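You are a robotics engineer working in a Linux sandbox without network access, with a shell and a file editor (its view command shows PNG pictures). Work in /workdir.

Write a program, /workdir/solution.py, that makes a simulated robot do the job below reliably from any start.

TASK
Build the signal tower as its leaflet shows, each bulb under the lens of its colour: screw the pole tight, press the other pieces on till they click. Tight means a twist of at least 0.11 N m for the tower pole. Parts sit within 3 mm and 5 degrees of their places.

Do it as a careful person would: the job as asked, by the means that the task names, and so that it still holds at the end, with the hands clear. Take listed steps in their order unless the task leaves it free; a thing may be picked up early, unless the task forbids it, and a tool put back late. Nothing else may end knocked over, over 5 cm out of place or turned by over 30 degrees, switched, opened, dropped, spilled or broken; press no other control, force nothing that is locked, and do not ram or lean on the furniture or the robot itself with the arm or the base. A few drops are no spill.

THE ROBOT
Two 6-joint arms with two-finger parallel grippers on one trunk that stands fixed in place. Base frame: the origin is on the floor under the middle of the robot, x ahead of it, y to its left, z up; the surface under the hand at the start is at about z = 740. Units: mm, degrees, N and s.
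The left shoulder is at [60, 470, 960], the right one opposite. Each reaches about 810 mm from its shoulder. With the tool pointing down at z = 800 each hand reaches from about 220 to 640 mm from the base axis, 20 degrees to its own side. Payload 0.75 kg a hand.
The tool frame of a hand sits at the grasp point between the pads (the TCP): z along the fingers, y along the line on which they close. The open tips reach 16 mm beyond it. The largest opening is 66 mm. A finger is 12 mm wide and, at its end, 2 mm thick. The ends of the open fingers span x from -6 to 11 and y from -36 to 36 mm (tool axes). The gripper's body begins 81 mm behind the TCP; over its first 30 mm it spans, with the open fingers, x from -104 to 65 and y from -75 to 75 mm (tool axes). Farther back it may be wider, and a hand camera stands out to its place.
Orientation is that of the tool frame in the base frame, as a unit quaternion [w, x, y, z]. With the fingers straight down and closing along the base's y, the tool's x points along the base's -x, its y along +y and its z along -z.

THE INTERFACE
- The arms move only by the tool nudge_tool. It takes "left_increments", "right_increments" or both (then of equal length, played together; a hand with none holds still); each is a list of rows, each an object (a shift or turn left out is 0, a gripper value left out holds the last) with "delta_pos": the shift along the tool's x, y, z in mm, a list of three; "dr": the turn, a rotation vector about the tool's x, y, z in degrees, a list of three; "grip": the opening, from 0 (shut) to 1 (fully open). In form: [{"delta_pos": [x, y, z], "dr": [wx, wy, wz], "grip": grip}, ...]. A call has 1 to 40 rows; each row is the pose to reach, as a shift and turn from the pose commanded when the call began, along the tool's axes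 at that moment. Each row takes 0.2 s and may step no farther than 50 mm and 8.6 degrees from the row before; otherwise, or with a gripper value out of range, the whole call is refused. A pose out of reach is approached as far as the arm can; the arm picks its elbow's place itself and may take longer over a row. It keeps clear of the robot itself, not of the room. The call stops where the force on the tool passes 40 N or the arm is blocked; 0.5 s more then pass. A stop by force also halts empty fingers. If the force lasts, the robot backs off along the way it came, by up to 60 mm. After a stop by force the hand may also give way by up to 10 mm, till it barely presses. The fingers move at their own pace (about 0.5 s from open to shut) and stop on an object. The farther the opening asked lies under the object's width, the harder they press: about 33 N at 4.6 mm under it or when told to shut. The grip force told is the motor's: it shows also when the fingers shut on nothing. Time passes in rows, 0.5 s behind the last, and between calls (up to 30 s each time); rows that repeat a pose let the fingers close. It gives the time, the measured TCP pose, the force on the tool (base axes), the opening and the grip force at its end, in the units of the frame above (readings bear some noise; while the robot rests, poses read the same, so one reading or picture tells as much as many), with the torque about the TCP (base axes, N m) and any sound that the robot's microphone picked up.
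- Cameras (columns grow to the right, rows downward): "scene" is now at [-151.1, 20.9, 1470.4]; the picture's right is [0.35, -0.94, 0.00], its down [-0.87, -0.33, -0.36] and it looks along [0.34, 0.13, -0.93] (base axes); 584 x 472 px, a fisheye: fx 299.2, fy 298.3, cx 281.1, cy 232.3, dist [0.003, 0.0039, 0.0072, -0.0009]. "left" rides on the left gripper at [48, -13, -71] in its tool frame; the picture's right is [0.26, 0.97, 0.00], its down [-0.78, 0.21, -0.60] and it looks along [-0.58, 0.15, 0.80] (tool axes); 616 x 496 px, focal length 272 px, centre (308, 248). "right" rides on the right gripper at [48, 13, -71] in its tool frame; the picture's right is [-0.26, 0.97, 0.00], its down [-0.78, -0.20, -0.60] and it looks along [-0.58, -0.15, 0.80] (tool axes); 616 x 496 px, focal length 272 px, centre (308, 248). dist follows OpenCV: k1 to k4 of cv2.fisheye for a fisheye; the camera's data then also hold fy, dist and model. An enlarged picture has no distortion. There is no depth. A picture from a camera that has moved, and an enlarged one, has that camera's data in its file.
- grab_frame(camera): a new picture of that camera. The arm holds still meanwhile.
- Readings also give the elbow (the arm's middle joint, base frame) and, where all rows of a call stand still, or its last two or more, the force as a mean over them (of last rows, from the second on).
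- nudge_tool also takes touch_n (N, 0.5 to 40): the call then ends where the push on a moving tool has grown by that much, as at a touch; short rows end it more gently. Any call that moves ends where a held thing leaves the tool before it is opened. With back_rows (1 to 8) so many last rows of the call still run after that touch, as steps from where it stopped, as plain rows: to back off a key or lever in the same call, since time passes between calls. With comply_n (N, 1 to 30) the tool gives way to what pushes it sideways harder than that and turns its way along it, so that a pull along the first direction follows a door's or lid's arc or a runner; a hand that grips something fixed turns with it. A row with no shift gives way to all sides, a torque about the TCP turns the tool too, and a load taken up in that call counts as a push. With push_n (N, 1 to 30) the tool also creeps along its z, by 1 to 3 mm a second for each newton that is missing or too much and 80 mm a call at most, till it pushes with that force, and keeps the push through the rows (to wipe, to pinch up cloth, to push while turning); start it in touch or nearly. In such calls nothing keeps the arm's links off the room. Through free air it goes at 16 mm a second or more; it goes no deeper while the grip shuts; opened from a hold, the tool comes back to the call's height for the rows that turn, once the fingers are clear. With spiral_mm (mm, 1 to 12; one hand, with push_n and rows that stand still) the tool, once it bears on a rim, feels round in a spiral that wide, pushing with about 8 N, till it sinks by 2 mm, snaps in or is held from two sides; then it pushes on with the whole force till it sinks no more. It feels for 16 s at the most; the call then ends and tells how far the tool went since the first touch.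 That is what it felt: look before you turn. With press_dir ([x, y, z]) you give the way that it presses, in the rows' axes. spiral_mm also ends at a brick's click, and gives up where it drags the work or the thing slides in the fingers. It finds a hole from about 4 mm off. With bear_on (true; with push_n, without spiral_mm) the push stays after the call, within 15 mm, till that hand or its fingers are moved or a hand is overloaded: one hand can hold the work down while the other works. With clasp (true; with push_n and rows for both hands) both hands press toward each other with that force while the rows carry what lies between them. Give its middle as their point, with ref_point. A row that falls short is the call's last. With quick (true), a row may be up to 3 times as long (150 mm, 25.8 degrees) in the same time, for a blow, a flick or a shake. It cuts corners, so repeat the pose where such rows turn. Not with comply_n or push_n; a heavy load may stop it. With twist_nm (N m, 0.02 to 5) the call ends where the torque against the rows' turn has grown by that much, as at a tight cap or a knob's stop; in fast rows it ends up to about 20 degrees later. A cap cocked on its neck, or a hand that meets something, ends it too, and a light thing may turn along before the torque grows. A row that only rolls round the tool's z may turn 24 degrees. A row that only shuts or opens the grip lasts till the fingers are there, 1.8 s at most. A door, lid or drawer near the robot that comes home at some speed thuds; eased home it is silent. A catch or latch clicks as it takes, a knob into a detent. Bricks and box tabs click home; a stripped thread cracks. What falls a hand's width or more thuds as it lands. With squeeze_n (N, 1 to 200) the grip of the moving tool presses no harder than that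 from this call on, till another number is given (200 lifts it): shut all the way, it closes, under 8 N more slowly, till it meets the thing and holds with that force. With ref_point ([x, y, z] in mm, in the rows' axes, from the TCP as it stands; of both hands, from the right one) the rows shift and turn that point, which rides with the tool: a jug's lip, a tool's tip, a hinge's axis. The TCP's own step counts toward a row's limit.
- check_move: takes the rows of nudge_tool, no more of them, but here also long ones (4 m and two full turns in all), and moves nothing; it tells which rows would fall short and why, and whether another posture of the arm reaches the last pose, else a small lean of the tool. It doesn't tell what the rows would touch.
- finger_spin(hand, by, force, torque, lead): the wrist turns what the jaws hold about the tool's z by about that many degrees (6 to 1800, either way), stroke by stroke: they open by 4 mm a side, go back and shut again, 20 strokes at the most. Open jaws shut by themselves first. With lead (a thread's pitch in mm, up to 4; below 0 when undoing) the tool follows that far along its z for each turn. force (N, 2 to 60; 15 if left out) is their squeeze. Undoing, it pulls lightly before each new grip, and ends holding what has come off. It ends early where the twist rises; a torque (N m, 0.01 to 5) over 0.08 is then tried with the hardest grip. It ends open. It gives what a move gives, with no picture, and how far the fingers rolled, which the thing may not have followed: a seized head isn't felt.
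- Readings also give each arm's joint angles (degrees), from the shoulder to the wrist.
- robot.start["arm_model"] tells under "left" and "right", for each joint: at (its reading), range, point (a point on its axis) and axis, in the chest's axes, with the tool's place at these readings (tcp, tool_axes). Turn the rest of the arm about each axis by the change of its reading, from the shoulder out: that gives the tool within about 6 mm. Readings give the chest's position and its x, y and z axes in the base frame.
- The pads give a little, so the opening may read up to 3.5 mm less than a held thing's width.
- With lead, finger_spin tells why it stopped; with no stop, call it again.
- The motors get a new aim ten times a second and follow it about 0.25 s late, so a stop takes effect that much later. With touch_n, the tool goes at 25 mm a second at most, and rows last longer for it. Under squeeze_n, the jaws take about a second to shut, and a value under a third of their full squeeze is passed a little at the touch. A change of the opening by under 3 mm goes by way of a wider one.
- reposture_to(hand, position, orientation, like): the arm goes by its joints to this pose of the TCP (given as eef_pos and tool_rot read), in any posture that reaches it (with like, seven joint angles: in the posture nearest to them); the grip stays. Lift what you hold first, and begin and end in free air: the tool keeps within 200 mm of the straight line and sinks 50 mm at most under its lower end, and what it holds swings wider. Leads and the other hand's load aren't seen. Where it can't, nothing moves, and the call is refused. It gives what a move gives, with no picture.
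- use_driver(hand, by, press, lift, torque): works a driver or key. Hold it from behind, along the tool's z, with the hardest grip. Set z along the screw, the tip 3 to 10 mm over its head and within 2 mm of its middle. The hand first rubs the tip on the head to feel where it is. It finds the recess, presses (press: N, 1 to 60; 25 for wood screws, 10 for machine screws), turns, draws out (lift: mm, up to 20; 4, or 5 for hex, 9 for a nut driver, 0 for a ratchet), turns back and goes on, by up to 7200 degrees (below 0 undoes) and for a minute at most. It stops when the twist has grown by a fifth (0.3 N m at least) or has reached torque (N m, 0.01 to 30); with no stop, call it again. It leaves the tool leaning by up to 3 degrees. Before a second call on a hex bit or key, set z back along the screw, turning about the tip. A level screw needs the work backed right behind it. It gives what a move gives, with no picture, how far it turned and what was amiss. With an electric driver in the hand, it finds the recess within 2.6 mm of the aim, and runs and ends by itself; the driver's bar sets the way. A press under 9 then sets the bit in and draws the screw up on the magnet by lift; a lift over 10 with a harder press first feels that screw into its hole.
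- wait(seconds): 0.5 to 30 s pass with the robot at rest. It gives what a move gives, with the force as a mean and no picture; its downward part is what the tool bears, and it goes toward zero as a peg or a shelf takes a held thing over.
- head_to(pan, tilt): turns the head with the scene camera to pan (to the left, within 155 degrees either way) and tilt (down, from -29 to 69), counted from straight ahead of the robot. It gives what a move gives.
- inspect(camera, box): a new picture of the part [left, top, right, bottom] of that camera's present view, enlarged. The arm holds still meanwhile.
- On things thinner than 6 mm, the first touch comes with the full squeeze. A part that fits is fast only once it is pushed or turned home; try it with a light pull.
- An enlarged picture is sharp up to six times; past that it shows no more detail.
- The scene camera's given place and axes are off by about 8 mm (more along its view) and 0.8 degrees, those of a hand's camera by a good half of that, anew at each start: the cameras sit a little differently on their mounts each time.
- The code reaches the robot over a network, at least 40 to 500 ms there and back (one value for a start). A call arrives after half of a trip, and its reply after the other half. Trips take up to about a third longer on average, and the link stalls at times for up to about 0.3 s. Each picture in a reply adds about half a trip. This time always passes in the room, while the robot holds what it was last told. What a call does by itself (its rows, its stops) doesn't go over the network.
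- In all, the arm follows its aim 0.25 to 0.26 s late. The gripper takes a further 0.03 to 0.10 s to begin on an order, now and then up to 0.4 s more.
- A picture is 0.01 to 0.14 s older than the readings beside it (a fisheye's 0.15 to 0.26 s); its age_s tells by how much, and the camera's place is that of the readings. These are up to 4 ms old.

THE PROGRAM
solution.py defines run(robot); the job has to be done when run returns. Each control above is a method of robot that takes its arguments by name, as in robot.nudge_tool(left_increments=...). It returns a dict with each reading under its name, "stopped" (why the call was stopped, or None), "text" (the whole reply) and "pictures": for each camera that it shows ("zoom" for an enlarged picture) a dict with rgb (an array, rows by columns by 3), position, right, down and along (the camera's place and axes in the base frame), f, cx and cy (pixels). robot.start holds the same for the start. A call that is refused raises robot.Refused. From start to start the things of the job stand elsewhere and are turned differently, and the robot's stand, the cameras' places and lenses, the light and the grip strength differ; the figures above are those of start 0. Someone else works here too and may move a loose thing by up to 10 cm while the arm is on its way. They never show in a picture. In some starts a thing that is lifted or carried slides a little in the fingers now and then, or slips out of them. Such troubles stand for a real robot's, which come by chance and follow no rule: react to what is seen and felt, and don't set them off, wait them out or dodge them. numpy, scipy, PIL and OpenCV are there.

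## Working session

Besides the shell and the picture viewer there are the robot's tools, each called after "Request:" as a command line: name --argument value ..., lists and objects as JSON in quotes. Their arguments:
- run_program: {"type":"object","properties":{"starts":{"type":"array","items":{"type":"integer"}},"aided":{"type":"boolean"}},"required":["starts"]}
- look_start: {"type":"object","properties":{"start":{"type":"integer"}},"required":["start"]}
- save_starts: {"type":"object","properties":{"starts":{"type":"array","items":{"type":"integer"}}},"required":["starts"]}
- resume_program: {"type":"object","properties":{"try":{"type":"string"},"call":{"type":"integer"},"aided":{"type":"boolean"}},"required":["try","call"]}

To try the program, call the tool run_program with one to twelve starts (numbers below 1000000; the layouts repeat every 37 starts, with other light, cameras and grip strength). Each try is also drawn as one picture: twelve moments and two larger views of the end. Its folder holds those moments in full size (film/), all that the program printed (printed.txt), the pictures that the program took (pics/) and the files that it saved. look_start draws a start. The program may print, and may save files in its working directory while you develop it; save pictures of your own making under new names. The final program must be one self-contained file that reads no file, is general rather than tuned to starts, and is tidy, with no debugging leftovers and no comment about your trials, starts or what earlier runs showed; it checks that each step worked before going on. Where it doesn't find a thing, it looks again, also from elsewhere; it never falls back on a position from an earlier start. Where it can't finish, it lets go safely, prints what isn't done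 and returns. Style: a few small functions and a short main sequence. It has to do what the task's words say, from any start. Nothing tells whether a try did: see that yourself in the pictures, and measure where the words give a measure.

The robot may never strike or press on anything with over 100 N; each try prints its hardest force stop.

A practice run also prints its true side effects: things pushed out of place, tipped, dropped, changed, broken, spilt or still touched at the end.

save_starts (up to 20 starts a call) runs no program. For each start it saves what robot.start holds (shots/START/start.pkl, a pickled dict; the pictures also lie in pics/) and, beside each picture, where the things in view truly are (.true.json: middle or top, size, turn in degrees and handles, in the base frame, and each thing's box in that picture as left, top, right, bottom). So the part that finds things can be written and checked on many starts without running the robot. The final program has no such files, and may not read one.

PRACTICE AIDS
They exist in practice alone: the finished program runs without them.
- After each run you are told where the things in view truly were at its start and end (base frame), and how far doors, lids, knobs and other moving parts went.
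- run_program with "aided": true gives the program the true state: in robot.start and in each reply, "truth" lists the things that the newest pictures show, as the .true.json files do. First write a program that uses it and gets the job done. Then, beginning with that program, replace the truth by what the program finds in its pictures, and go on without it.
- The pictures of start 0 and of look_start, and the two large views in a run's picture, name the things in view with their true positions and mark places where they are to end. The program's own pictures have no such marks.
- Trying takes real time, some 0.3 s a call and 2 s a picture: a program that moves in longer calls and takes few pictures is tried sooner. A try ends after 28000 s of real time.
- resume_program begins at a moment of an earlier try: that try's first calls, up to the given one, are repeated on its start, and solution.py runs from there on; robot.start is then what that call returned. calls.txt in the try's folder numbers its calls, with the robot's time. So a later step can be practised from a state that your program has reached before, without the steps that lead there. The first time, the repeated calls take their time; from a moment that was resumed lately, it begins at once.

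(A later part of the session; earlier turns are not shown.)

Request:
run_program --starts '[0,1,2,3,4,5,6,7,8,9]' --aided true

```text
start 0: the program ran to its end; ended at 860 s after 498 calls; force stops 0; side effects: none; picture: runs/026_start0/film.png
truly, at the start (base frame, mm): foot collar middle [464.0, -174.0, 747.0], turned -175.0 degrees; tower pole middle [478.0, -255.0, 772.0], turned 47.0 degrees; terminal housing middle [476.0, 74.0, 765.0], turned -47.0 degrees; green bulb middle [308.0, -198.0, 754.0], turned -117.0 degrees; green lens middle [299.0, 83.0, 767.0], turned -170.0 degrees; amber bulb middle [359.0, 260.0, 754.0], turned -138.0 degrees; amber lens middle [279.0, -32.0, 767.0], turned 15.0 degrees; red bulb middle [381.0, 139.0, 754.0], turned -112.0 degrees; red lens middle [289.0, -313.0, 767.0], turned 15.0 degrees; tower buzzer middle [433.0, -333.0, 756.0], turned 148.0 degrees; top cover middle [296.0, 224.0, 748.0], turned -97.0 degrees; tower foot middle [430.0, -75.0, 758.0], turned -90.0 degrees; clamp plate middle [680.0, 355.0, 744.0], turned 0.0 degrees; signal tower leaflet middle [690.0, -135.0, 873.0], turned -91.0 degrees
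truly, at the end (base frame, mm): foot collar middle [384.0, -15.0, 761.0], turned -107.0 degrees; tower pole middle [385.0, -16.0, 796.0], turned 49.0 degrees; terminal housing middle [385.0, -16.0, 839.0], turned -58.0 degrees; green lens middle [385.0, -16.0, 877.0], turned -135.0 degrees; amber bulb middle [385.0, -16.0, 910.0], turned 162.0 degrees; amber lens middle [385.0, -16.0, 918.0], turned 5.0 degrees; red bulb middle [385.0, -16.0, 950.0], turned -122.0 degrees; red lens middle [385.0, -16.0, 958.0], turned 79.0 degrees; tower buzzer middle [385.0, -16.0, 986.0], turned 180.0 degrees; top cover middle [385.0, -16.0, 1005.0], turned -78.0 degrees
The signal tower is built.

start 1: the program ran to its end; ended at 1069 s after 555 calls; force stops 0; side effects: none; picture: runs/026_start1/film.png
truly, at the start (base frame, mm): foot collar middle [609.0, 142.0, 747.0], turned -144.0 degrees; tower pole middle [420.0, -120.0, 772.0], turned 143.0 degrees; terminal housing middle [486.0, -58.0, 765.0], turned 0.0 degrees; green bulb middle [468.0, -127.0, 754.0], turned 24.0 degrees; green lens middle [521.0, 353.0, 767.0], turned 15.0 degrees; amber bulb middle [707.0, 211.0, 754.0], turned -66.0 degrees; amber lens middle [556.0, -160.0, 767.0], turned 137.0 degrees; red bulb middle [480.0, 150.0, 754.0], turned 82.0 degrees; red lens middle [466.0, -206.0, 767.0], turned -107.0 degrees; tower buzzer middle [681.0, -219.0, 756.0], turned 98.0 degrees; top cover middle [426.0, 26.0, 748.0], turned -132.0 degrees; tower foot middle [580.0, 25.0, 758.0], turned -90.0 degrees
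truly, at the end (base frame, mm): foot collar middle [424.0, 47.0, 761.0], turned -180.0 degrees; tower pole middle [423.0, 47.0, 796.0], turned 107.0 degrees; terminal housing middle [423.0, 47.0, 841.0], turned 14.0 degrees; green bulb middle [423.0, 47.0, 871.0], turned 131.0 degrees; green lens middle [423.0, 47.0, 879.0], turned -10.0 degrees; amber bulb middle [423.0, 47.0, 911.0], turned -90.0 degrees; amber lens middle [423.0, 47.0, 919.0], turned 87.0 degrees; red bulb middle [423.0, 47.0, 952.0], turned 72.0 degrees; red lens middle [423.0, 47.0, 959.0], turned -68.0 degrees; tower buzzer middle [423.0, 47.0, 988.0], turned 131.0 degrees; top cover middle [423.0, 47.0, 1006.0], turned -129.0 degrees
The signal tower is built.

start 2: the program ran to its end; ended at 132 s after 78 calls; force stops 0; side effects: none; picture: runs/026_start2/film.png
truly, at the start (base frame, mm): foot collar middle [344.0, 198.0, 747.0], turned 39.0 degrees; tower pole middle [507.0, 282.0, 772.0], turned 157.0 degrees; terminal housing middle [361.0, -94.0, 765.0], turned -73.0 degrees; green bulb middle [270.0, -126.0, 754.0], turned -99.0 degrees; green lens middle [584.0, 342.0, 767.0], turned -154.0 degrees; amber bulb middle [292.0, 70.0, 754.0], turned -62.0 degrees; amber lens middle [537.0, -131.0, 767.0], turned 162.0 degrees; red bulb middle [298.0, 314.0, 754.0], turned -68.0 degrees; red lens middle [548.0, 142.0, 767.0], turned -120.0 degrees; tower buzzer middle [513.0, -33.0, 756.0], turned 98.0 degrees; top cover middle [327.0, 1.0, 748.0], turned 110.0 degrees; tower foot middle [430.0, 75.0, 758.0], turned -90.0 degrees; signal tower leaflet middle [729.0, 66.0, 873.0], turned -92.0 degrees
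truly, at the end (base frame, mm): foot collar middle [416.0, 29.0, 761.0], turned 32.0 degrees; tower pole middle [474.0, 269.0, 753.0], turned 89.0 degrees; terminal housing middle [361.0, -94.0, 765.0], turned -73.0 degrees; green lens middle [584.0, 342.0, 767.0], turned -154.0 degrees; amber lens middle [537.0, -131.0, 767.0], turned 162.0 degrees; red bulb middle [298.0, 314.0, 754.0], turned -68.0 degrees; red lens middle [548.0, 142.0, 767.0], turned -120.0 degrees; tower buzzer middle [513.0, -33.0, 756.0], turned 98.0 degrees; top cover middle [327.0, 1.0, 748.0], turned 110.0 degrees
Trouble: the pole is not in the fingers as it should be
Not mounted: pole, housing, green bulb, green lens, amber bulb, amber lens, red bulb, red lens, buzzer, cover

start 3: the program ran to its end; ended at 927 s after 513 calls; force stops 0; side effects: none; picture: runs/026_start3/film.png
truly, at the start (base frame, mm): foot collar middle [337.0, 239.0, 747.0], turned 10.0 degrees; tower pole middle [632.0, -292.0, 772.0], turned 143.0 degrees; terminal housing middle [343.0, -112.0, 765.0], turned 69.0 degrees; green bulb middle [354.0, -20.0, 754.0], turned 78.0 degrees; green lens middle [375.0, 99.0, 767.0], turned -177.0 degrees; amber bulb middle [555.0, 29.0, 754.0], turned 85.0 degrees; amber lens middle [494.0, -209.0, 767.0], turned -97.0 degrees; red bulb middle [484.0, 200.0, 754.0], turned 90.0 degrees; red lens middle [317.0, -308.0, 767.0], turned 100.0 degrees; tower buzzer middle [393.0, -212.0, 756.0], turned -3.0 degrees; top cover middle [551.0, 104.0, 748.0], turned -25.0 degrees; tower foot middle [480.0, -75.0, 758.0], turned -90.0 degrees; signal tower leaflet middle [728.0, 36.0, 873.0], turned -95.0 degrees
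truly, at the end (base frame, mm): foot collar middle [327.0, -13.0, 761.0], turned -24.0 degrees; terminal housing middle [325.0, -15.0, 839.0], turned 83.0 degrees; green bulb middle [325.0, -15.0, 870.0], turned -128.0 degrees; green lens middle [325.0, -15.0, 877.0], turned -171.0 degrees; amber bulb middle [325.0, -15.0, 910.0], turned 83.0 degrees; amber lens middle [325.0, -15.0, 918.0], turned -65.0 degrees; red bulb middle [326.0, -15.0, 950.0], turned 62.0 degrees; red lens middle [326.0, -15.0, 958.0], turned 160.0 degrees; tower buzzer middle [326.0, -15.0, 986.0], turned 19.0 degrees; top cover middle [326.0, -15.0, 1005.0], turned -50.0 degrees
The signal tower is built.

start 4: the program ran to its end; ended at 145 s after 81 calls; force stops 0; side effects: none; picture: runs/026_start4/film.png
truly, at the start (base frame, mm): foot collar middle [503.0, -190.0, 747.0], turned 139.0 degrees; tower pole middle [465.0, -266.0, 772.0], turned 171.0 degrees; terminal housing middle [310.0, 13.0, 765.0], turned 134.0 degrees; green bulb middle [345.0, -59.0, 754.0], turned -90.0 degrees; green lens middle [480.0, 89.0, 767.0], turned -146.0 degrees; amber bulb middle [300.0, -230.0, 754.0], turned -78.0 degrees; amber lens middle [301.0, -296.0, 767.0], turned 101.0 degrees; red bulb middle [468.0, 155.0, 754.0], turned -175.0 degrees; red lens middle [403.0, -194.0, 767.0], turned 180.0 degrees; tower buzzer middle [302.0, -139.0, 756.0], turned -91.0 degrees; top cover middle [338.0, 143.0, 748.0], turned -36.0 degrees; tower foot middle [430.0, -75.0, 758.0], turned -90.0 degrees; signal tower leaflet middle [712.0, -121.0, 873.0], turned -91.0 degrees
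truly, at the end (base frame, mm): foot collar middle [406.0, 29.0, 761.0], turned -172.0 degrees; tower pole middle [516.0, -247.0, 753.0], turned 110.0 degrees; terminal housing middle [310.0, 13.0, 765.0], turned 134.0 degrees; green bulb middle [345.0, -59.0, 754.0], turned -90.0 degrees; green lens middle [480.0, 89.0, 767.0], turned -146.0 degrees; amber lens middle [301.0, -296.0, 767.0], turned 101.0 degrees; red bulb middle [468.0, 155.0, 754.0], turned -175.0 degrees; red lens middle [403.0, -194.0, 767.0], turned 180.0 degrees; tower buzzer middle [302.0, -139.0, 756.0], turned -91.0 degrees; top cover middle [338.0, 143.0, 748.0], turned -36.0 degrees; hose coupling middle [530.0, 465.0, 752.0], turned -90.0 degrees
Trouble: the pole is not in the fingers as it should be
Not mounted: pole, housing, green bulb, green lens, amber bulb, amber lens, red bulb, red lens, buzzer, cover

start 5: the program ran to its end; ended at 1006 s after 417 calls; force stops 0; side effects: none; picture: runs/026_start5/film.png
truly, at the start (base frame, mm): foot collar middle [355.0, 354.0, 747.0], turned -114.0 degrees; tower pole middle [385.0, -47.0, 772.0], turned 31.0 degrees; terminal housing middle [495.0, 270.0, 765.0], turned 134.0 degrees; green bulb middle [353.0, -156.0, 754.0], turned -176.0 degrees; green lens middle [298.0, 148.0, 767.0], turned 58.0 degrees; amber bulb middle [422.0, 183.0, 754.0], turned 139.0 degrees; amber lens middle [451.0, -208.0, 767.0], turned -142.0 degrees; red bulb middle [399.0, 104.0, 754.0], turned 98.0 degrees; red lens middle [330.0, 46.0, 767.0], turned -133.0 degrees; tower buzzer middle [455.0, -124.0, 756.0], turned 158.0 degrees; top cover middle [520.0, 160.0, 748.0], turned -76.0 degrees; tower foot middle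 [480.0, 25.0, 758.0], turned -90.0 degrees; signal tower leaflet middle [762.0, 24.0, 873.0], turned -96.0 degrees
truly, at the end (base frame, mm): foot collar middle [328.0, 23.0, 761.0], turned 163.0 degrees; tower pole middle [327.0, 23.0, 796.0], turned -13.0 degrees; terminal housing middle [327.0, 23.0, 840.0], turned 101.0 degrees; green lens middle [315.0, 27.0, 879.0], turned -4.0 degrees; amber bulb middle [422.0, 183.0, 754.0], turned 139.0 degrees; amber lens middle [451.0, -208.0, 767.0], turned -142.0 degrees; red bulb middle [399.0, 104.0, 754.0], turned 98.0 degrees; red lens middle [356.0, 216.0, 767.0], turned -163.0 degrees; tower buzzer middle [455.0, -124.0, 756.0], turned 158.0 degrees; top cover middle [520.0, 160.0, 748.0], turned -76.0 degrees; hose coupling middle [580.0, 565.0, 752.0], turned -90.0 degrees
Trouble: the green lens and the tower are not seen as they should be
Trouble: the green lens is nowhere to be seen
Trouble: the green lens is nowhere to be seen
Trouble: the green lens is nowhere to be seen
Not mounted: green lens, amber bulb, amber lens, red bulb, red lens, buzzer, cover

start 6: the program ran to its end; ended at 1180 s after 561 calls; force stops 0; side effects: none; picture: runs/026_start6/film.png
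truly, at the start (base frame, mm): foot collar middle [521.0, 233.0, 747.0], turned 180.0 degrees; tower pole middle [305.0, -329.0, 772.0], turned 142.0 degrees; terminal housing middle [278.0, 57.0, 765.0], turned 50.0 degrees; green bulb middle [300.0, -50.0, 754.0], turned 66.0 degrees; green lens middle [343.0, 180.0, 767.0], turned -49.0 degrees; amber bulb middle [511.0, 146.0, 754.0], turned -70.0 degrees; amber lens middle [403.0, -257.0, 767.0], turned -103.0 degrees; red bulb middle [345.0, 105.0, 754.0], turned -161.0 degrees; red lens middle [493.0, -195.0, 767.0], turned -13.0 degrees; tower buzzer middle [538.0, 41.0, 756.0], turned 150.0 degrees; top cover middle [442.0, 38.0, 748.0], turned 2.0 degrees; tower foot middle [430.0, -75.0, 758.0], turned -90.0 degrees
truly, at the end (base frame, mm): foot collar middle [371.0, -34.0, 761.0], turned 135.0 degrees; tower pole middle [370.0, -34.0, 796.0], turned 140.0 degrees; terminal housing middle [370.0, -34.0, 841.0], turned 56.0 degrees; green lens middle [370.0, -34.0, 879.0], turned -59.0 degrees; amber bulb middle [370.0, -34.0, 911.0], turned -92.0 degrees; amber lens middle [370.0, -34.0, 919.0], turned -79.0 degrees; red bulb middle [371.0, -34.0, 952.0], turned -165.0 degrees; red lens middle [371.0, -34.0, 959.0], turned 10.0 degrees; tower buzzer middle [371.0, -34.0, 988.0], turned 134.0 degrees; top cover middle [371.0, -34.0, 1006.0], turned 39.0 degrees
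The signal tower is built.

start 7: the program ran to its end; ended at 530 s after 267 calls; force stops 0; side effects: none; picture: runs/026_start7/film.png
truly, at the start (base frame, mm): foot collar middle [413.0, 232.0, 747.0], turned 159.0 degrees; tower pole middle [432.0, -126.0, 772.0], turned 144.0 degrees; terminal housing middle [327.0, 325.0, 765.0], turned 161.0 degrees; green bulb middle [329.0, -180.0, 754.0], turned -43.0 degrees; green lens middle [530.0, 131.0, 767.0], turned 128.0 degrees; amber bulb middle [330.0, 407.0, 754.0], turned 109.0 degrees; amber lens middle [506.0, 283.0, 767.0], turned 150.0 degrees; red bulb middle [287.0, 384.0, 754.0], turned 1.0 degrees; red lens middle [281.0, -96.0, 767.0], turned 43.0 degrees; tower buzzer middle [397.0, -25.0, 756.0], turned -137.0 degrees; top cover middle [290.0, 154.0, 748.0], turned -64.0 degrees; tower foot middle [430.0, 75.0, 758.0], turned -90.0 degrees; signal tower leaflet middle [702.0, 157.0, 873.0], turned -97.0 degrees; hose coupling middle [530.0, 615.0, 752.0], turned -90.0 degrees; clamp plate middle [680.0, 505.0, 744.0], turned 0.0 degrees
truly, at the end (base frame, mm): foot collar middle [283.0, 28.0, 761.0], turned 78.0 degrees; tower pole middle [286.0, 28.0, 796.0], turned 120.0 degrees; terminal housing middle [463.0, 198.0, 765.0], turned 88.0 degrees; green lens middle [530.0, 131.0, 767.0], turned 128.0 degrees; amber bulb middle [330.0, 407.0, 754.0], turned 109.0 degrees; amber lens middle [507.0, 284.0, 767.0], turned 151.0 degrees; red bulb middle [287.0, 384.0, 754.0], turned 1.0 degrees; red lens middle [281.0, -96.0, 767.0], turned 43.0 degrees; tower buzzer middle [397.0, -25.0, 756.0], turned -137.0 degrees; top cover middle [290.0, 154.0, 748.0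], turned -64.0 degrees; hose coupling middle [530.0, 615.0, 752.0], turned -90.0 degrees
Trouble: the left arm was stopped: stopped in row 3 (left hand): the held thing left the tool; the commanded pose is now the measured one
Not mounted: housing, green bulb, green lens, amber bulb, amber lens, red bulb, red lens, buzzer, cover

start 8: the program ran to its end; ended at 919 s after 488 calls; force stops 0; side effects: none; picture: runs/026_start8/film.png
truly, at the start (base frame, mm): foot collar middle [376.0, -42.0, 747.0], turned -27.0 degrees; tower pole middle [610.0, -221.0, 772.0], turned -47.0 degrees; terminal housing middle [526.0, 147.0, 765.0], turned -152.0 degrees; green bulb middle [317.0, -329.0, 754.0], turned 35.0 degrees; green lens middle [444.0, 59.0, 767.0], turned -8.0 degrees; amber bulb middle [278.0, -113.0, 754.0], turned 77.0 degrees; amber lens middle [333.0, -229.0, 767.0], turned 13.0 degrees; red bulb middle [532.0, 3.0, 754.0], turned -59.0 degrees; red lens middle [571.0, -294.0, 767.0], turned -98.0 degrees; tower buzzer middle [445.0, -283.0, 756.0], turned -161.0 degrees; top cover middle [441.0, 255.0, 748.0], turned 46.0 degrees; tower foot middle [480.0, -125.0, 758.0], turned -90.0 degrees
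truly, at the end (base frame, mm): foot collar middle [331.0, -8.0, 761.0], turned -57.0 degrees; tower pole middle [331.0, -9.0, 796.0], turned -136.0 degrees; terminal housing middle [331.0, -9.0, 841.0], turned -172.0 degrees; green lens middle [331.0, -9.0, 879.0], turned -3.0 degrees; amber lens middle [331.0, -9.0, 919.0], turned 34.0 degrees; red lens middle [331.0, -9.0, 959.0], turned -56.0 degrees; tower buzzer middle [331.0, -9.0, 988.0], turned -126.0 degrees; top cover middle [331.0, -9.0, 1006.0], turned 14.0 degrees
The signal tower is built.

start 9: the program ran to its end; ended at 900 s after 494 calls; force stops 0; side effects: none; picture: runs/026_start9/film.png
truly, at the start (base frame, mm): foot collar middle [515.0, 281.0, 747.0], turned -160.0 degrees; tower pole middle [433.0, 15.0, 772.0], turned -120.0 degrees; terminal housing middle [408.0, 141.0, 765.0], turned -171.0 degrees; green bulb middle [482.0, -183.0, 754.0], turned -10.0 degrees; green lens middle [341.0, 210.0, 767.0], turned -92.0 degrees; amber bulb middle [438.0, -46.0, 754.0], turned -166.0 degrees; amber lens middle [552.0, -232.0, 767.0], turned 83.0 degrees; red bulb middle [358.0, 70.0, 754.0], turned -177.0 degrees; red lens middle [391.0, -270.0, 767.0], turned 175.0 degrees; tower buzzer middle [514.0, 106.0, 756.0], turned 70.0 degrees; top cover middle [600.0, 104.0, 748.0], turned -148.0 degrees; tower foot middle [530.0, -75.0, 758.0], turned -90.0 degrees
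truly, at the end (base frame, mm): foot collar middle [368.0, -17.0, 761.0], turned 158.0 degrees; tower pole middle [370.0, -15.0, 796.0], turned -126.0 degrees; terminal housing middle [369.0, -15.0, 841.0], turned 178.0 degrees; green bulb middle [369.0, -15.0, 871.0], turned 41.0 degrees; green lens middle [369.0, -15.0, 879.0], turned -107.0 degrees; amber bulb middle [370.0, -14.0, 912.0], turned -38.0 degrees; amber lens middle [370.0, -14.0, 919.0], turned 114.0 degrees; red bulb middle [358.0, 70.0, 754.0], turned -177.0 degrees; red lens middle [391.0, -270.0, 767.0], turned 175.0 degrees; tower buzzer middle [514.0, 106.0, 756.0], turned 70.0 degrees; top cover middle [600.0, 104.0, 748.0], turned -148.0 degrees
Trouble: the red bulb is not where it was
Trouble: the red bulb is not where it was
Trouble: the red bulb is not where it was
Trouble: the red bulb is not where it was
Not mounted: red bulb, red lens, buzzer, cover
```

```bash
cd /workdir; ls dev dev/src runs | head -100; wc -l dev/src/*; cat dev/src/a_head.py dev/src/b_shapes.py dev/src/c_arm.py
```

```text
dev:
act0.py
act1.py
base.py
build.sh
bundle.py
bundle2.py
c1.py
c2.py
c3.py
col.py
det.py
e1.py
e2.py
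e3.py
e4.py
e5.py
e6.py
e7.py
e8.py
hov.py
lib0.py
load.py
m0.py
mont.py
obs.pkl
plansim.py
res.py
src
survey_exp.py
t1.py
tags.py
tail.py
vis0.py
x1.py
x2.py
x3.py

dev/src:
a_head.py
b_shapes.py
c_arm.py
d_view.py
e_find.py
f_hand.py
g_plan.py
h_bench.py
i_skills.py
j_site.py
k_mount.py
z_main.py

runs:
003_start0
004_start0
005_start0
006_start0
007_start0
007_start13
007_start19
007_start2
007_start4
007_start8
008_start0
008_start9
009_start0
010_start0
011_start0
012_start0
013_start0
014_start0
015_start0
016_start0
017_start0
018_start0
019_start0
019_start1
019_start10
019_start11
019_start2
019_start3
019_start4
019_start5
019_start6
019_start7
019_start8
019_start9
020_start0
020_start2
020_start3
020_start5
021_start0
021_start2
022_start0
022_start2
023_start0
024_start0
024_start2
024_start3
024_start4
   58 dev/src/a_head.py
  109 dev/src/b_shapes.py
   70 dev/src/c_arm.py
  138 dev/src/d_view.py
  100 dev/src/e_find.py
  172 dev/src/f_hand.py
  120 dev/src/g_plan.py
   96 dev/src/h_bench.py
  133 dev/src/i_skills.py
   80 dev/src/j_site.py
  166 dev/src/k_mount.py
   45 dev/src/z_main.py
 1287 total
"""Builds the signal tower of the leaflet with both arms.

The head camera finds the parts. The hand cameras then fit each part's outline to the picture, since the
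arms' own readings are some millimetres and degrees off. Units: mm, degrees, N; poses are (position, axes).
"""
from collections import namedtuple
from functools import cache

import cv2
import numpy as np
from scipy.spatial import ConvexHull
from scipy.spatial.transform import Rotation

UP = np.array([0.0, 0.0, 1.0])
TABLE_Z = 740.0


class Trouble(Exception):
    """A step did not work."""


# ---------------------------------------------------------------- geometry

def unit(v):
    return v / np.maximum(np.linalg.norm(v, axis=-1, keepdims=True), 1e-9)


def distance(a, b):
    return np.linalg.norm(np.subtract(a, b), axis=-1)


def turn(vector):
    return Rotation.from_rotvec(vector, degrees=True).as_matrix()


def turn_vector(axes):
    return Rotation.from_matrix(axes).as_rotvec(degrees=True)


def align(a, b):
    """The smallest rotation that takes direction a to direction b."""
    normal = np.cross(a, b)
    return turn(unit(normal) * np.degrees(np.arctan2(np.linalg.norm(normal), a @ b)))


def angle_between(a, b):
    return np.degrees(np.arccos(np.clip(a @ b, -1, 1)))


def on_table(point):
    return np.array([point[0], point[1], TABLE_Z])


def tool_axes(heading, lean):
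    """Fingers pointing down, their tips swung by lean toward the heading."""
    return turn(heading * UP) @ turn([0, -lean, 0]) @ np.diag([-1.0, 1.0, -1.0])


# ---------------------------------------------------------------- the parts

RAY_STEPS = np.geomspace(0.7, 330, 60, dtype=np.float32)


class Shape:
    """A body of revolution: its straight walls, the circles that show as edges, and its radius by height."""

    def __init__(self, profile, rings, bore=0.0):
        profile = np.array(profile, float)
        self.walls = [(*a, *b) for a, b in zip(profile, profile[1:]) if b[1] - a[1] > 1.5]
        self.rings, self.bore, self.height = list(rings), bore, profile[-1, 1]
        self.radii = np.interp(np.arange(0.05, self.height, 0.1), profile[:, 1], profile[:, 0])

    @property
    def radius(self):
        return self.radii.max()

    def plus(self, other, seat, edges=True):
        """This shape with another one set on its axis, the seat above its base."""
        both = Shape([(0, 0), (0, max(self.height, seat + other.height))], self.rings)
        both.walls = list(self.walls)
        for radii, start in ((self.radii, 0), (other.radii, round(seat * 10))):
            both.radii[start:start + len(radii)] = np.maximum(both.radii[start:start + len(radii)], radii)
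        if edges:
            both.walls += [(r0, z0 + seat, r1, z1 + seat) for r0, z0, r1, z1 in other.walls]
            both.rings += [(r, z + seat) for r, z in other.rings]
        return both

    def hides(self, base, axis, points, eye):
        """Which points the body hides from the eye."""
        start, way = np.float32(points - base), np.float32(unit(eye - points))
        z = (start @ np.float32(axis))[:, None] + (way @ np.float32(axis))[:, None] * RAY_STEPS
        square = (start ** 2).sum(1)[:, None] + (2 * (start * way).sum(1)[:, None] + RAY_STEPS) * RAY_STEPS - z ** 2
        outer = self.radii.take((z * 10).astype(int), mode='clip') - 0.12
        return ((z > 0.1) & (z < self.height - 0.1) & (square < outer ** 2) & (square > 1.02 * self.bore ** 2 - 1)).any(1)

    def cover(self, base, axis=UP):
        return lambda points, eye: self.hides(base, axis, points, eye)

    def outline(self, base, axis, eye, spacing=1.2):
        """Points on the edges that the eye sees, and the edges' directions there."""
        near, side = across(axis, eye - base)
        eye_z, eye_r = (eye - base) @ axis, (eye - base) @ near
        points, tangents = [], []
        for r, z in self.rings:
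            t = np.linspace(0, 2 * np.pi, max(8, int(2 * np.pi * r / spacing)), endpoint=False)[:, None]
            points.append(base + z * axis + r * (np.cos(t) * near + np.sin(t) * side))
            tangents.append(np.cos(t) * side - np.sin(t) * near)
        for r0, z0, r1, z1 in self.walls:
            c = (r0 + (r1 - r0) / (z1 - z0) * (eye_z - z0)) / eye_r
            count = max(1, int((z1 - z0) / spacing))
            for sign in (1, -1) if abs(c) < 1 else ():
                out = c * near + sign * np.sqrt(1 - c * c) * side
                run = (z1 - z0) * axis + (r1 - r0) * out
                points.append(base + z0 * axis + r0 * out + (np.arange(count)[:, None] + 0.5) / count * run)
                tangents.append(np.tile(unit(run), (count, 1)))
        points, tangents = np.vstack(points), np.vstack(tangents)
        seen = ~self.hides(base, axis, points, eye)
        return points[seen], tangents[seen]


def across(axis, toward):
    """Two directions square to the axis, the first as near to the given one as can be."""
    near = unit(toward - axis * (toward @ axis))
    return near, np.cross(axis, near)


SPIGOT = Shape([(21, 0), (21, 4.8), (19.7, 6)], [(21, 4.8), (19.7, 6)])
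PIN = Shape([(4, 0), (4, 8), (3, 9)], [(4, 0), (3, 9)])
STUD = Shape([(6, 0), (6, 11), (5, 12)], [(5, 12)])
HEXAGON = Shape([(14, 0), (14, 10)], [])
FOOT = Shape([(50, 0), (50, 13), (49, 14)], [(50, 0), (49.4, 13.7)]).plus(HEXAGON, 14, False).plus(STUD, 24)
COLLAR = Shape([(28, 0), (28, 11), (24, 15)], [(28, 0), (28, 11), (24, 15), (16.5, 15)], bore=16.5)
POLE = Shape([(12.5, 0), (12.5, 63.5), (12, 64)], [(12.5, 0), (12.3, 63.7), (6.35, 64)])
HOUSING = Shape([(17, 0), (25, 8), (25, 36)], [(17, 0), (25, 8), (25, 36)]).plus(SPIGOT, 36).plus(PIN, 42)
BULB = Shape([(9, 0), (9, 10), (8.5, 10.5), (8.5, 21), (7.5, 25), (0, 28)], [(9, 0), (8.8, 10.2), (7.5, 25)])
LENS = Shape([(25, 0), (25, 40)], [(25, 0), (25, 37), (25, 40)]).plus(SPIGOT, 40).plus(PIN, 46)
BUZZER = Shape([(25, 0), (25, 26)], [(25, z) for z in (0, 11, 21, 26)] + [(21, 26)]).plus(SPIGOT, 26)
COVER = Shape([(25, 0), (25, 12), (15, 14.7), (0, 16)], [(25, 0), (25, 12)])

# seat: height of its base in the finished tower; entry: how far above the seat it first meets the part below;
# hold: height on it where the pads grip; width: across the pads; paint: its colours, each at a radius and height
Part = namedtuple('Part', 'name shape seat entry hold width paint')


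def tier(colour, seat):
    return [Part(f'{colour} bulb', BULB, seat + 6, 9, 19, 17, [(colour, 8, 17), (colour, 4, 26)]),
            Part(f'{colour} lens', LENS, seat, 6, 27, 50, [(colour, 24, 15), (colour, 24, 30), ('matt', 14, 46)])]


PARTS = [Part('foot', FOOT, 0, 0, 30, 27, [('matt', 44, 14), ('matt', 34, 14)]),
         Part('collar', COLLAR, 14, 10, 15, 56, [('light', 20, 15), ('light', 25, 14)]),
         Part('pole', POLE, 24, 12, 48, 25, [('light', 9.5, 64), ('matt', 2, 63), ('mirror', 11, 35)]),
         Part('housing', HOUSING, 74, 14, 24, 50, [('gloss', 24, 12), ('gloss', 24, 30), ('matt', 14, 42)]),
         *tier('green', 110), *tier('amber', 150), *tier('red', 190),
         Part('buzzer', BUZZER, 230, 6, 19, 50, [('light', 24, 25), ('light', 24, 6), ('matt', 14, 32)]),
         Part('cover', COVER, 256, 6, 14, 50, [('gloss', 24, 6), ('matt', 20, 13), ('matt', 6, 15)])]


@cache
def tower_shape(count):
    """The tower with its first parts in place. The collar has play, so its edges don't count."""
    tower = FOOT
    for part in PARTS[1:count]:
        tower = tower.plus(part.shape, part.seat, edges=part.shape is not COLLAR)
    return tower


# ---------------------------------------------------------------- arm kinematics

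UPPER_ARM, FOREARM, WRIST_TO_TCP, REACH = 305.8, 300.0, 199.7, 588.0
JOINT_AXES = np.array([[0, 0, 1], [0, 1, 0], [0, 1, 0], [1, 0, 0], [0, 1, 0], [1, 0, 0]], float)
LINKS = [0, UPPER_ARM, FOREARM, 0, WRIST_TO_TCP, 0]
STIFFNESS = np.array([43, 265, 227, 78, 37, 10.4])  # N m per radian
BACKLASH = np.array([0.3, 2.6, 1.8, 0.5, -1.2, 0])  # more than friction holds a joint back, signed as in going down
LOWEST = np.array([-100, -150, 10, -110, 13, -165])  # the wrist bends one way only, clear of its singularity
HIGHEST = np.array([100, -11, 160, 110, 118, 165])
FLANGE = turn([0, 90, 0])


def joints_for(shoulder, position, axes, reach=UPPER_ARM + FOREARM - 0.1):
    """Joint angles for a pose; where it is too far, for the nearest pose on the way to it."""
    wrist = position - WRIST_TO_TCP * axes[:, 2] - shoulder
    span = np.clip(np.linalg.norm(wrist), 100, reach)
    pan, rise = np.degrees([np.arctan2(wrist[1], wrist[0]), np.arcsin(unit(wrist)[2])])
    upper, fore = (np.degrees(np.arccos((a * a + span * span - b * b) / (2 * a * span)))
                   for a, b in ((UPPER_ARM, FOREARM), (FOREARM, UPPER_ARM)))
    rest = (turn(pan * UP) @ turn([0, fore - rise, 0])).T @ axes @ FLANGE.T
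    wrist_angles = np.arctan2(rest[1, 0], -rest[2, 0]), np.arccos(rest[0, 0]), np.arctan2(rest[0, 1], rest[0, 2])
    return np.r_[pan, -rise - upper, upper + fore, np.degrees(wrist_angles)]


def linkage(shoulder, joints):
    """The places and axes of the six joints, and the tool's pose."""
    position, frame, places, axes = shoulder, np.eye(3), [], []
    for rotation, axis, length in zip(turn(JOINT_AXES * joints[:, None]), JOINT_AXES, LINKS):
        places.append(position)
        axes.append(frame @ axis)
        frame = frame @ rotation
        position = position + length * frame[:, 0]
    return np.array(places), np.array(axes), (position, frame @ FLANGE)


def straight(start, end, step=35.0, turn_step=7.0):
    """Poses along a straight line, without the first."""
    spin = turn_vector(end[1] @ start[1].T)
    count = int(max(1, np.ceil(distance(end[0], start[0]) / step), np.ceil(np.linalg.norm(spin) / turn_step)))
    return [(start[0] + t * (end[0] - start[0]), turn(t * spin) @ start[1]) for t in np.arange(1, count + 1) / count]


def raised(pose, height):
    return pose[0] + height * UP, pose[1]


def rolled(pose, angle):
    return pose[0], pose[1] @ turn([0, 0, angle])


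def reachable(shoulder, pose):
    """The pose, or the nearest one that the arm can take."""
    return linkage(shoulder, joints_for(shoulder, *pose, REACH).clip(LOWEST, HIGHEST))[2]


def swing(shoulder, start, end):
    """Poses on the way that turns all joints evenly, which stays in reach and off the wrist's singularity."""
    first, last = joints_for(shoulder, *start), joints_for(shoulder, *end)
    count = 1 + int(np.abs(last - first).max() / 7)
    return [linkage(shoulder, joints)[2] for joints in np.linspace(first, last, count + 1)[1:]]


def yielding(shoulder, pose, force):
    """The shift and turn of the command that make the soft joints press the tool down with this force, and only down."""
    places, axes, (tip, _) = linkage(shoulder, joints_for(shoulder, *pose))
    levers = np.cross(axes, tip - places)
    bends = levers @ (-force * UP) / 1000 / STIFFNESS
    return bends @ levers, np.degrees(bends @ axes)
```

```bash
cd /workdir; cat dev/src/d_view.py dev/src/e_find.py
```

```text
# ---------------------------------------------------------------- fitting outlines to pictures

Fit = namedtuple('Fit', 'base axis score')


class View:
    """A picture with its camera's place. covers are tests that tell which points something nearer hides."""

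    def __init__(self, picture, camera=None, covers=()):
        self.eye, self.axes = camera or camera_of(picture)
        self.f, self.centre, self.covers = picture['f'], np.array([picture['cx'], picture['cy']]), list(covers)
        self.rgb = cv2.GaussianBlur(picture['rgb'].astype(np.float32), (0, 0), 0.9)
        level = 8 * np.sqrt(cv2.GaussianBlur(self.rgb.mean(2), (0, 0), 3) / 100 + 0.1)[..., None]
        self.slopes = cv2.Sobel(self.rgb, -1, 1, 0) / level, cv2.Sobel(self.rgb, -1, 0, 1) / level
        self.maps = {}

    def pixels(self, points):
        local = (points - self.eye) @ self.axes
        return self.centre + self.f * local[..., :2] / np.maximum(local[..., 2:], 1.0)

    def scale(self, point):
        """Pixels to a millimetre at this point."""
        return self.f / max((point - self.eye) @ self.axes[:, 2], 30)

    def frames(self, points):
        pixels = self.pixels(points)
        return np.all((pixels > 3) & (pixels < np.array(self.rgb.shape[1::-1]) - 4), axis=-1)

    def uncovered(self, points):
        return ~np.any([np.zeros(len(points), bool)] + [cover(points, self.eye) for cover in self.covers], axis=0)

    def normals(self, points, tangents):
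        along = unit(self.pixels(points + tangents) - self.pixels(points - tangents))
        return along[:, ::-1] * [-1, 1]

    def edges(self, points, normals, reach):
        """How many pixels along its normal each point lies from the likeliest edge, and that edge's clearness."""
        steps = np.arange(-np.ceil(2.5 * reach + 1), np.ceil(2.5 * reach + 1) + 0.1, 0.5)
        spots = self.pixels(points)[:, None] + normals[:, None] * steps[:, None]
        strength = contrast(*(sample(slope, spots) for slope in self.slopes), *normals.T[:, :, None, None])
        before, here, after = strength[:, :-2], strength[:, 1:-1], strength[:, 2:]
        clearness = np.where((here >= before) & (here > after), here / (here + 4), 0)
        best = np.arange(len(points)), np.argmax(clearness * np.exp(-0.5 * (steps[1:-1] / reach) ** 2), axis=1)
        peak = (before - after)[best] / np.minimum((before - 2 * here + after)[best], -1e-6)
        return steps[1:-1][best[1]] + 0.25 * peak.clip(-1, 1), clearness[best]

    def pose_step(self, points, tangents, pivot, reach, stiffness, pull):
        """The shift and the turn about the pivot that bring the points onto edges, held back by a prior."""
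        normals = self.normals(points, tangents)
        offsets, clearness = self.edges(points, normals, reach)
        moves = [*np.eye(3)[:, None], *(np.radians(np.cross(axis, points - pivot)) for axis in np.eye(3))]
        jacobian = np.column_stack([((self.pixels(points + 0.01 * move) - self.pixels(points)) * normals).sum(1) * 100
                                    for move in moves])
        step = np.zeros(6)
        for _ in range(4):
            weights = 0.15 * clearness / (1 + ((offsets - jacobian @ step) / (0.7 * reach)) ** 2) ** 2 / reach ** 2
            step = np.linalg.solve(jacobian.T @ (jacobian * weights[:, None]) + np.diag(stiffness),
                                   jacobian.T @ (weights * offsets) + stiffness * pull)
        return step[:3], step[3:], np.sum(clearness * np.exp(-0.5 * (offsets / reach) ** 2))

    def edge_maps(self, cell):
        """Coarse maps of how edge-like each place is, for eight directions."""
        maps = self.maps.setdefault(cell, [])
        for angle in np.arange(len(maps), 8) * np.pi / 8:
            strength = contrast(*self.slopes, np.float32(np.cos(angle)), np.float32(np.sin(angle)))
            spread = cv2.dilate(strength / (strength + 4), np.ones((cell // 2 * 2 + 1,) * 2))
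            maps.append(cv2.GaussianBlur(spread, (0, 0), 0.6 * cell)[::cell, ::cell])
        return np.array(maps)


def camera_of(picture):
    axes = np.column_stack([picture['right'], picture['down'], picture['along']])
    return np.array(picture['position'], float), Rotation.from_matrix(axes).as_matrix()


def sample(image, spots):
    return cv2.remap(image, spots.astype(np.float32), None, cv2.INTER_LINEAR, borderMode=cv2.BORDER_REPLICATE)


def contrast(slope_x, slope_y, normal_x, normal_y):
    """How much more the colour changes along the normal than across it."""
    return np.maximum(np.linalg.norm(slope_x * normal_x + slope_y * normal_y, axis=2)
                      - np.linalg.norm(slope_y * normal_x - slope_x * normal_y, axis=2), 0)


def pivot_height(shape):
    return max(shape.height / 2, shape.height - 40)


def refine(view, shape, base, axis, shift=10.0, tilt=4.0, prior=None):
    """Fits a shape that is within about 2 mm. shift and tilt tell how far it may be from the prior pose."""
    height, (base0, axis0) = pivot_height(shape), prior or (base, axis)
    pivot, score = base + height * axis, 0.0
    for reach in (1.6, 1.2, 0.8, 0.6, 0.4, 0.25, 0.25):
        points, tangents = shape.outline(pivot - height * axis, axis, view.eye)
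        seen = view.frames(points) & view.uncovered(points)
        if seen.sum() < 10:
            return Fit(base0, axis0, 0.0)
        pull = np.r_[base0 + height * axis0 - pivot, np.degrees(np.cross(axis, axis0))]
        move, spin, support = view.pose_step(points[seen], tangents[seen], pivot, max(1.0, reach * view.scale(pivot)),
                                             np.repeat([shift, tilt], 3) ** -2.0, pull)
        pivot, axis, score = pivot + move, turn(spin) @ axis, support / max(seen.sum(), 0.3 * len(points))
    return Fit(pivot - height * axis, axis, score)


def locate(view, shape, base, axis, spread, tilt=3.0):
    """Searches the picture for a shape up to spread away from where it is expected, and fits it."""
    height = pivot_height(shape)
    pivot = base + height * axis
    cell = max(1, round(view.scale(pivot)))
    span = int(spread * view.scale(pivot) / cell) + 1
    maps = np.pad(view.edge_maps(cell), ((0, 0), (2 * span,) * 2, (2 * span,) * 2), constant_values=0.1)
    depths = 0.04 * distance(pivot, view.eye) * np.arange(-4, 5)
    near, side = across(axis, view.eye - base)
    tilts = [turn(0.8 * tilt * (np.cos(a) * near + np.sin(a) * side)) @ axis for a in np.arange(6) * np.pi / 3]
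    guesses = []
    for lean in [axis] + (tilts if shape.height * np.radians(tilt) > 3.5 else []):
        for depth in depths[np.abs(depths) < 0.7 * spread + 2]:
            middle = pivot + depth * unit(pivot - view.eye)
            points, tangents = shape.outline(middle - height * lean, lean, view.eye, 2.0)
            seen = view.uncovered(points)
            directions = np.round(np.arctan2(*view.normals(points, tangents).T[::-1]) * 8 / np.pi).astype(int) % 8
            corners = np.round(view.pixels(points) / cell).astype(int) + span
            total, size = np.zeros((2 * span + 1,) * 2, np.float32), 2 * span + 1
            for (u, v), direction in zip(corners[seen], directions[seen]):
                if 0 <= u <= maps.shape[2] - size and 0 <= v <= maps.shape[1] - size:
                    total += maps[direction, v:v + size, u:u + size] - 0.1
            for v, u in np.argwhere(total == cv2.dilate(total, np.ones((5, 5)))):
                moved = middle + view.axes[:, :2] @ [u - span, v - span] * cell / view.scale(middle)
                guesses.append((total[v, u] / max(seen.sum(), 1), moved, lean))
    starts = []
    for _, middle, lean in sorted(guesses, key=lambda guess: -guess[0]):
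        if len(starts) < 5 and all(distance(middle, other) > 3 for other, _ in starts):
            starts.append((middle, lean))
    return max((refine(view, shape, middle - height * lean, lean, 10.0, tilt, (middle - height * axis, axis))
                for middle, lean in starts), key=lambda fit: fit.score)


# ---------------------------------------------------------------- finding the parts on the table

# Brightness, red less green and blue less green, as logarithms against the table's colour; then their spreads.
PAINTS = {'table': ((-0.1, 0.0, 0.0), (0.4, 0.13, 0.13)), 'mirror': ((-0.42, 0.0, 0.0), (0.25, 0.12, 0.12)),
          'matt': ((-0.6, 0.36, 0.13), (0.4, 0.12, 0.12)), 'gloss': ((-1.4, 0.05, 0.02), (0.45, 0.2, 0.15)),
          'light': ((0.1, 0.3, 0.1), (0.4, 0.13, 0.12)), 'green': ((-0.6, -0.65, -0.42), (0.7, 0.3, 0.2)),
          'amber': ((-0.4, 0.68, -0.68), (0.7, 0.25, 0.35)), 'red': ((-0.5, 1.1, 0.05), (0.7, 0.35, 0.2))}
CELL = 4.0
GRID = np.stack(np.broadcast_arrays(*np.ogrid[200:860:CELL, -520:520:CELL], TABLE_Z), axis=-1)


def mosaic(pictures):
    """Joins enlarged pictures of one camera into one."""
    f = min(picture['f'] for picture in pictures)
    corners = [(np.array([(0, 0), p['rgb'].shape[1::-1]]) - (p['cx'], p['cy'])) * f / p['f'] for p in pictures]
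    low, high = np.min(corners, axis=(0, 1)), np.max(corners, axis=(0, 1))
    rgb = np.zeros((*(high - low).astype(int)[::-1], 3), np.uint8)
    for picture, (corner, _) in zip(pictures, corners):
        placing = np.column_stack([np.eye(2) * f / picture['f'], corner - low])
        cv2.warpAffine(picture['rgb'], placing, rgb.shape[1::-1], rgb, borderMode=cv2.BORDER_TRANSPARENT)
    return {**pictures[0], 'rgb': rgb, 'f': f, 'cx': -low[0], 'cy': -low[1]}


def paint_maps(view):
    """For each paint, how much every pixel looks like it."""
    red, green, blue = np.log(view.rgb + 8).transpose(2, 0, 1)
    colours = np.dstack([(red + green + blue) / 3, red - green, blue - green])
    greenish = (colours[..., 1] < -0.18) & (np.abs(colours[..., 2] + 0.12) < 0.25) & (green > 4)
    colours -= np.median(colours[greenish], axis=0) if greenish.any() else 0
    return {name: np.exp(-0.5 * (((colours - np.float32(mean)) / np.float32(spread)) ** 2).sum(2))
            for name, (mean, spread) in PAINTS.items()}


def paint_score(view, maps, part, bases, axis=UP):
    """How well the colours fit the part at each of these places, less how far its main colour runs on outside it."""
    toward = view.eye - bases
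    near = unit(toward - np.outer(toward @ axis, axis))[:, None]
    side = np.cross(axis, near)

    def likeness(paint, radius, height, angles):
        t = np.radians(angles)[:, None]
        points = bases[:, None] + height * axis + radius * (np.cos(t) * near + np.sin(t) * side)
        return sample(maps[paint], view.pixels(points))

    inside = np.mean([likeness(*spot, [-65, -35, 0, 35, 65]).mean(1) for spot in part.paint], axis=0)
    paint, outer = part.paint[0][0], part.shape.radius + 8
    outside = np.hstack([likeness(paint, outer, part.paint[0][2], [-90, 90]), likeness(paint, outer, 0, [0]),
                         likeness(paint, outer, part.shape.height, [180])])
    return inside - 0.6 * outside.mean(1)


def table_mask(view, maps):
    """Which cells of the grid are table, with what stands on it closed over."""
    bare = (sample(maps['table'], view.pixels(GRID)) > 0.3) & view.frames(GRID)
    bare = np.pad(cv2.morphologyEx(bare.astype(np.uint8), cv2.MORPH_OPEN, np.ones((3, 3))), 40)
    return cv2.morphologyEx(bare, cv2.MORPH_CLOSE, np.ones((36, 36)))[41:-39, 41:-39] > 0


def candidates_for(view, maps, part, spots):
    """Up to three places where both the colours and the outline of the part fit, each with its merit."""
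    paint, radius, height = part.paint[0]
    marks = spots + radius * unit((view.eye - spots) * [1, 1, 0]) + height * UP
    likely = sample(maps[paint], view.pixels(marks)[:, None])[:, 0] > 0.15
    spots = spots[likely][view.uncovered(marks[likely])]
    scores = paint_score(view, maps, part, spots) if len(spots) else np.zeros(1)
    for _ in range(3):
        if scores.max() < 0.3:
            return
        spot, colour, height = spots[scores.argmax()], scores.max(), pivot_height(part.shape)
        scores[distance(spots, spot) < 30] = 0
        fit = locate(view, part.shape, spot, UP, max(8, 0.4 * part.shape.radius), 1.0)
        ray = fit.base + height * fit.axis - view.eye
        if fit.score > 0.4:
            yield colour + 2 * fit.score, part, on_table(view.eye + ray * (TABLE_Z + height - view.eye[2]) / ray[2])


def find_parts(view, maps, parts):
    """Where those of the parts stand that this view shows clearly, by name. The first part is sought first."""
    spots, found = GRID[table_mask(view, maps)], {}
    for group in (parts[:1], parts, parts) if len(spots) else ():
        candidates = [candidate for part in group if part.name not in found
                      for candidate in candidates_for(view, maps, part, spots)]
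        for _, part, place in sorted(candidates, key=lambda candidate: -candidate[0]):
            if part.name not in found and all(distance(place, other) > 28 for other in found.values()):
                found[part.name] = place
                view.covers.append(part.shape.cover(place))
    return found


def leaflet_posts(table):
    """Upright cylinders (x, y, radius, top) that stand for what rises behind the free table, as the leaflets do."""
    behind = np.maximum.accumulate(table, axis=0) & ~table
    depth = cv2.distanceTransform(behind.astype(np.uint8), cv2.DIST_L2, 5) * CELL
    posts = []
    for inset, radius, height in ((20, 20, 110), (60, 30, 270)):
        for contour in cv2.findContours(np.uint8(depth > inset), cv2.RETR_EXTERNAL, cv2.CHAIN_APPROX_NONE)[0]:
            posts += [(*GRID[row, column, :2], radius, TABLE_Z + height) for column, row in contour[::6, 0]]
    return posts
```

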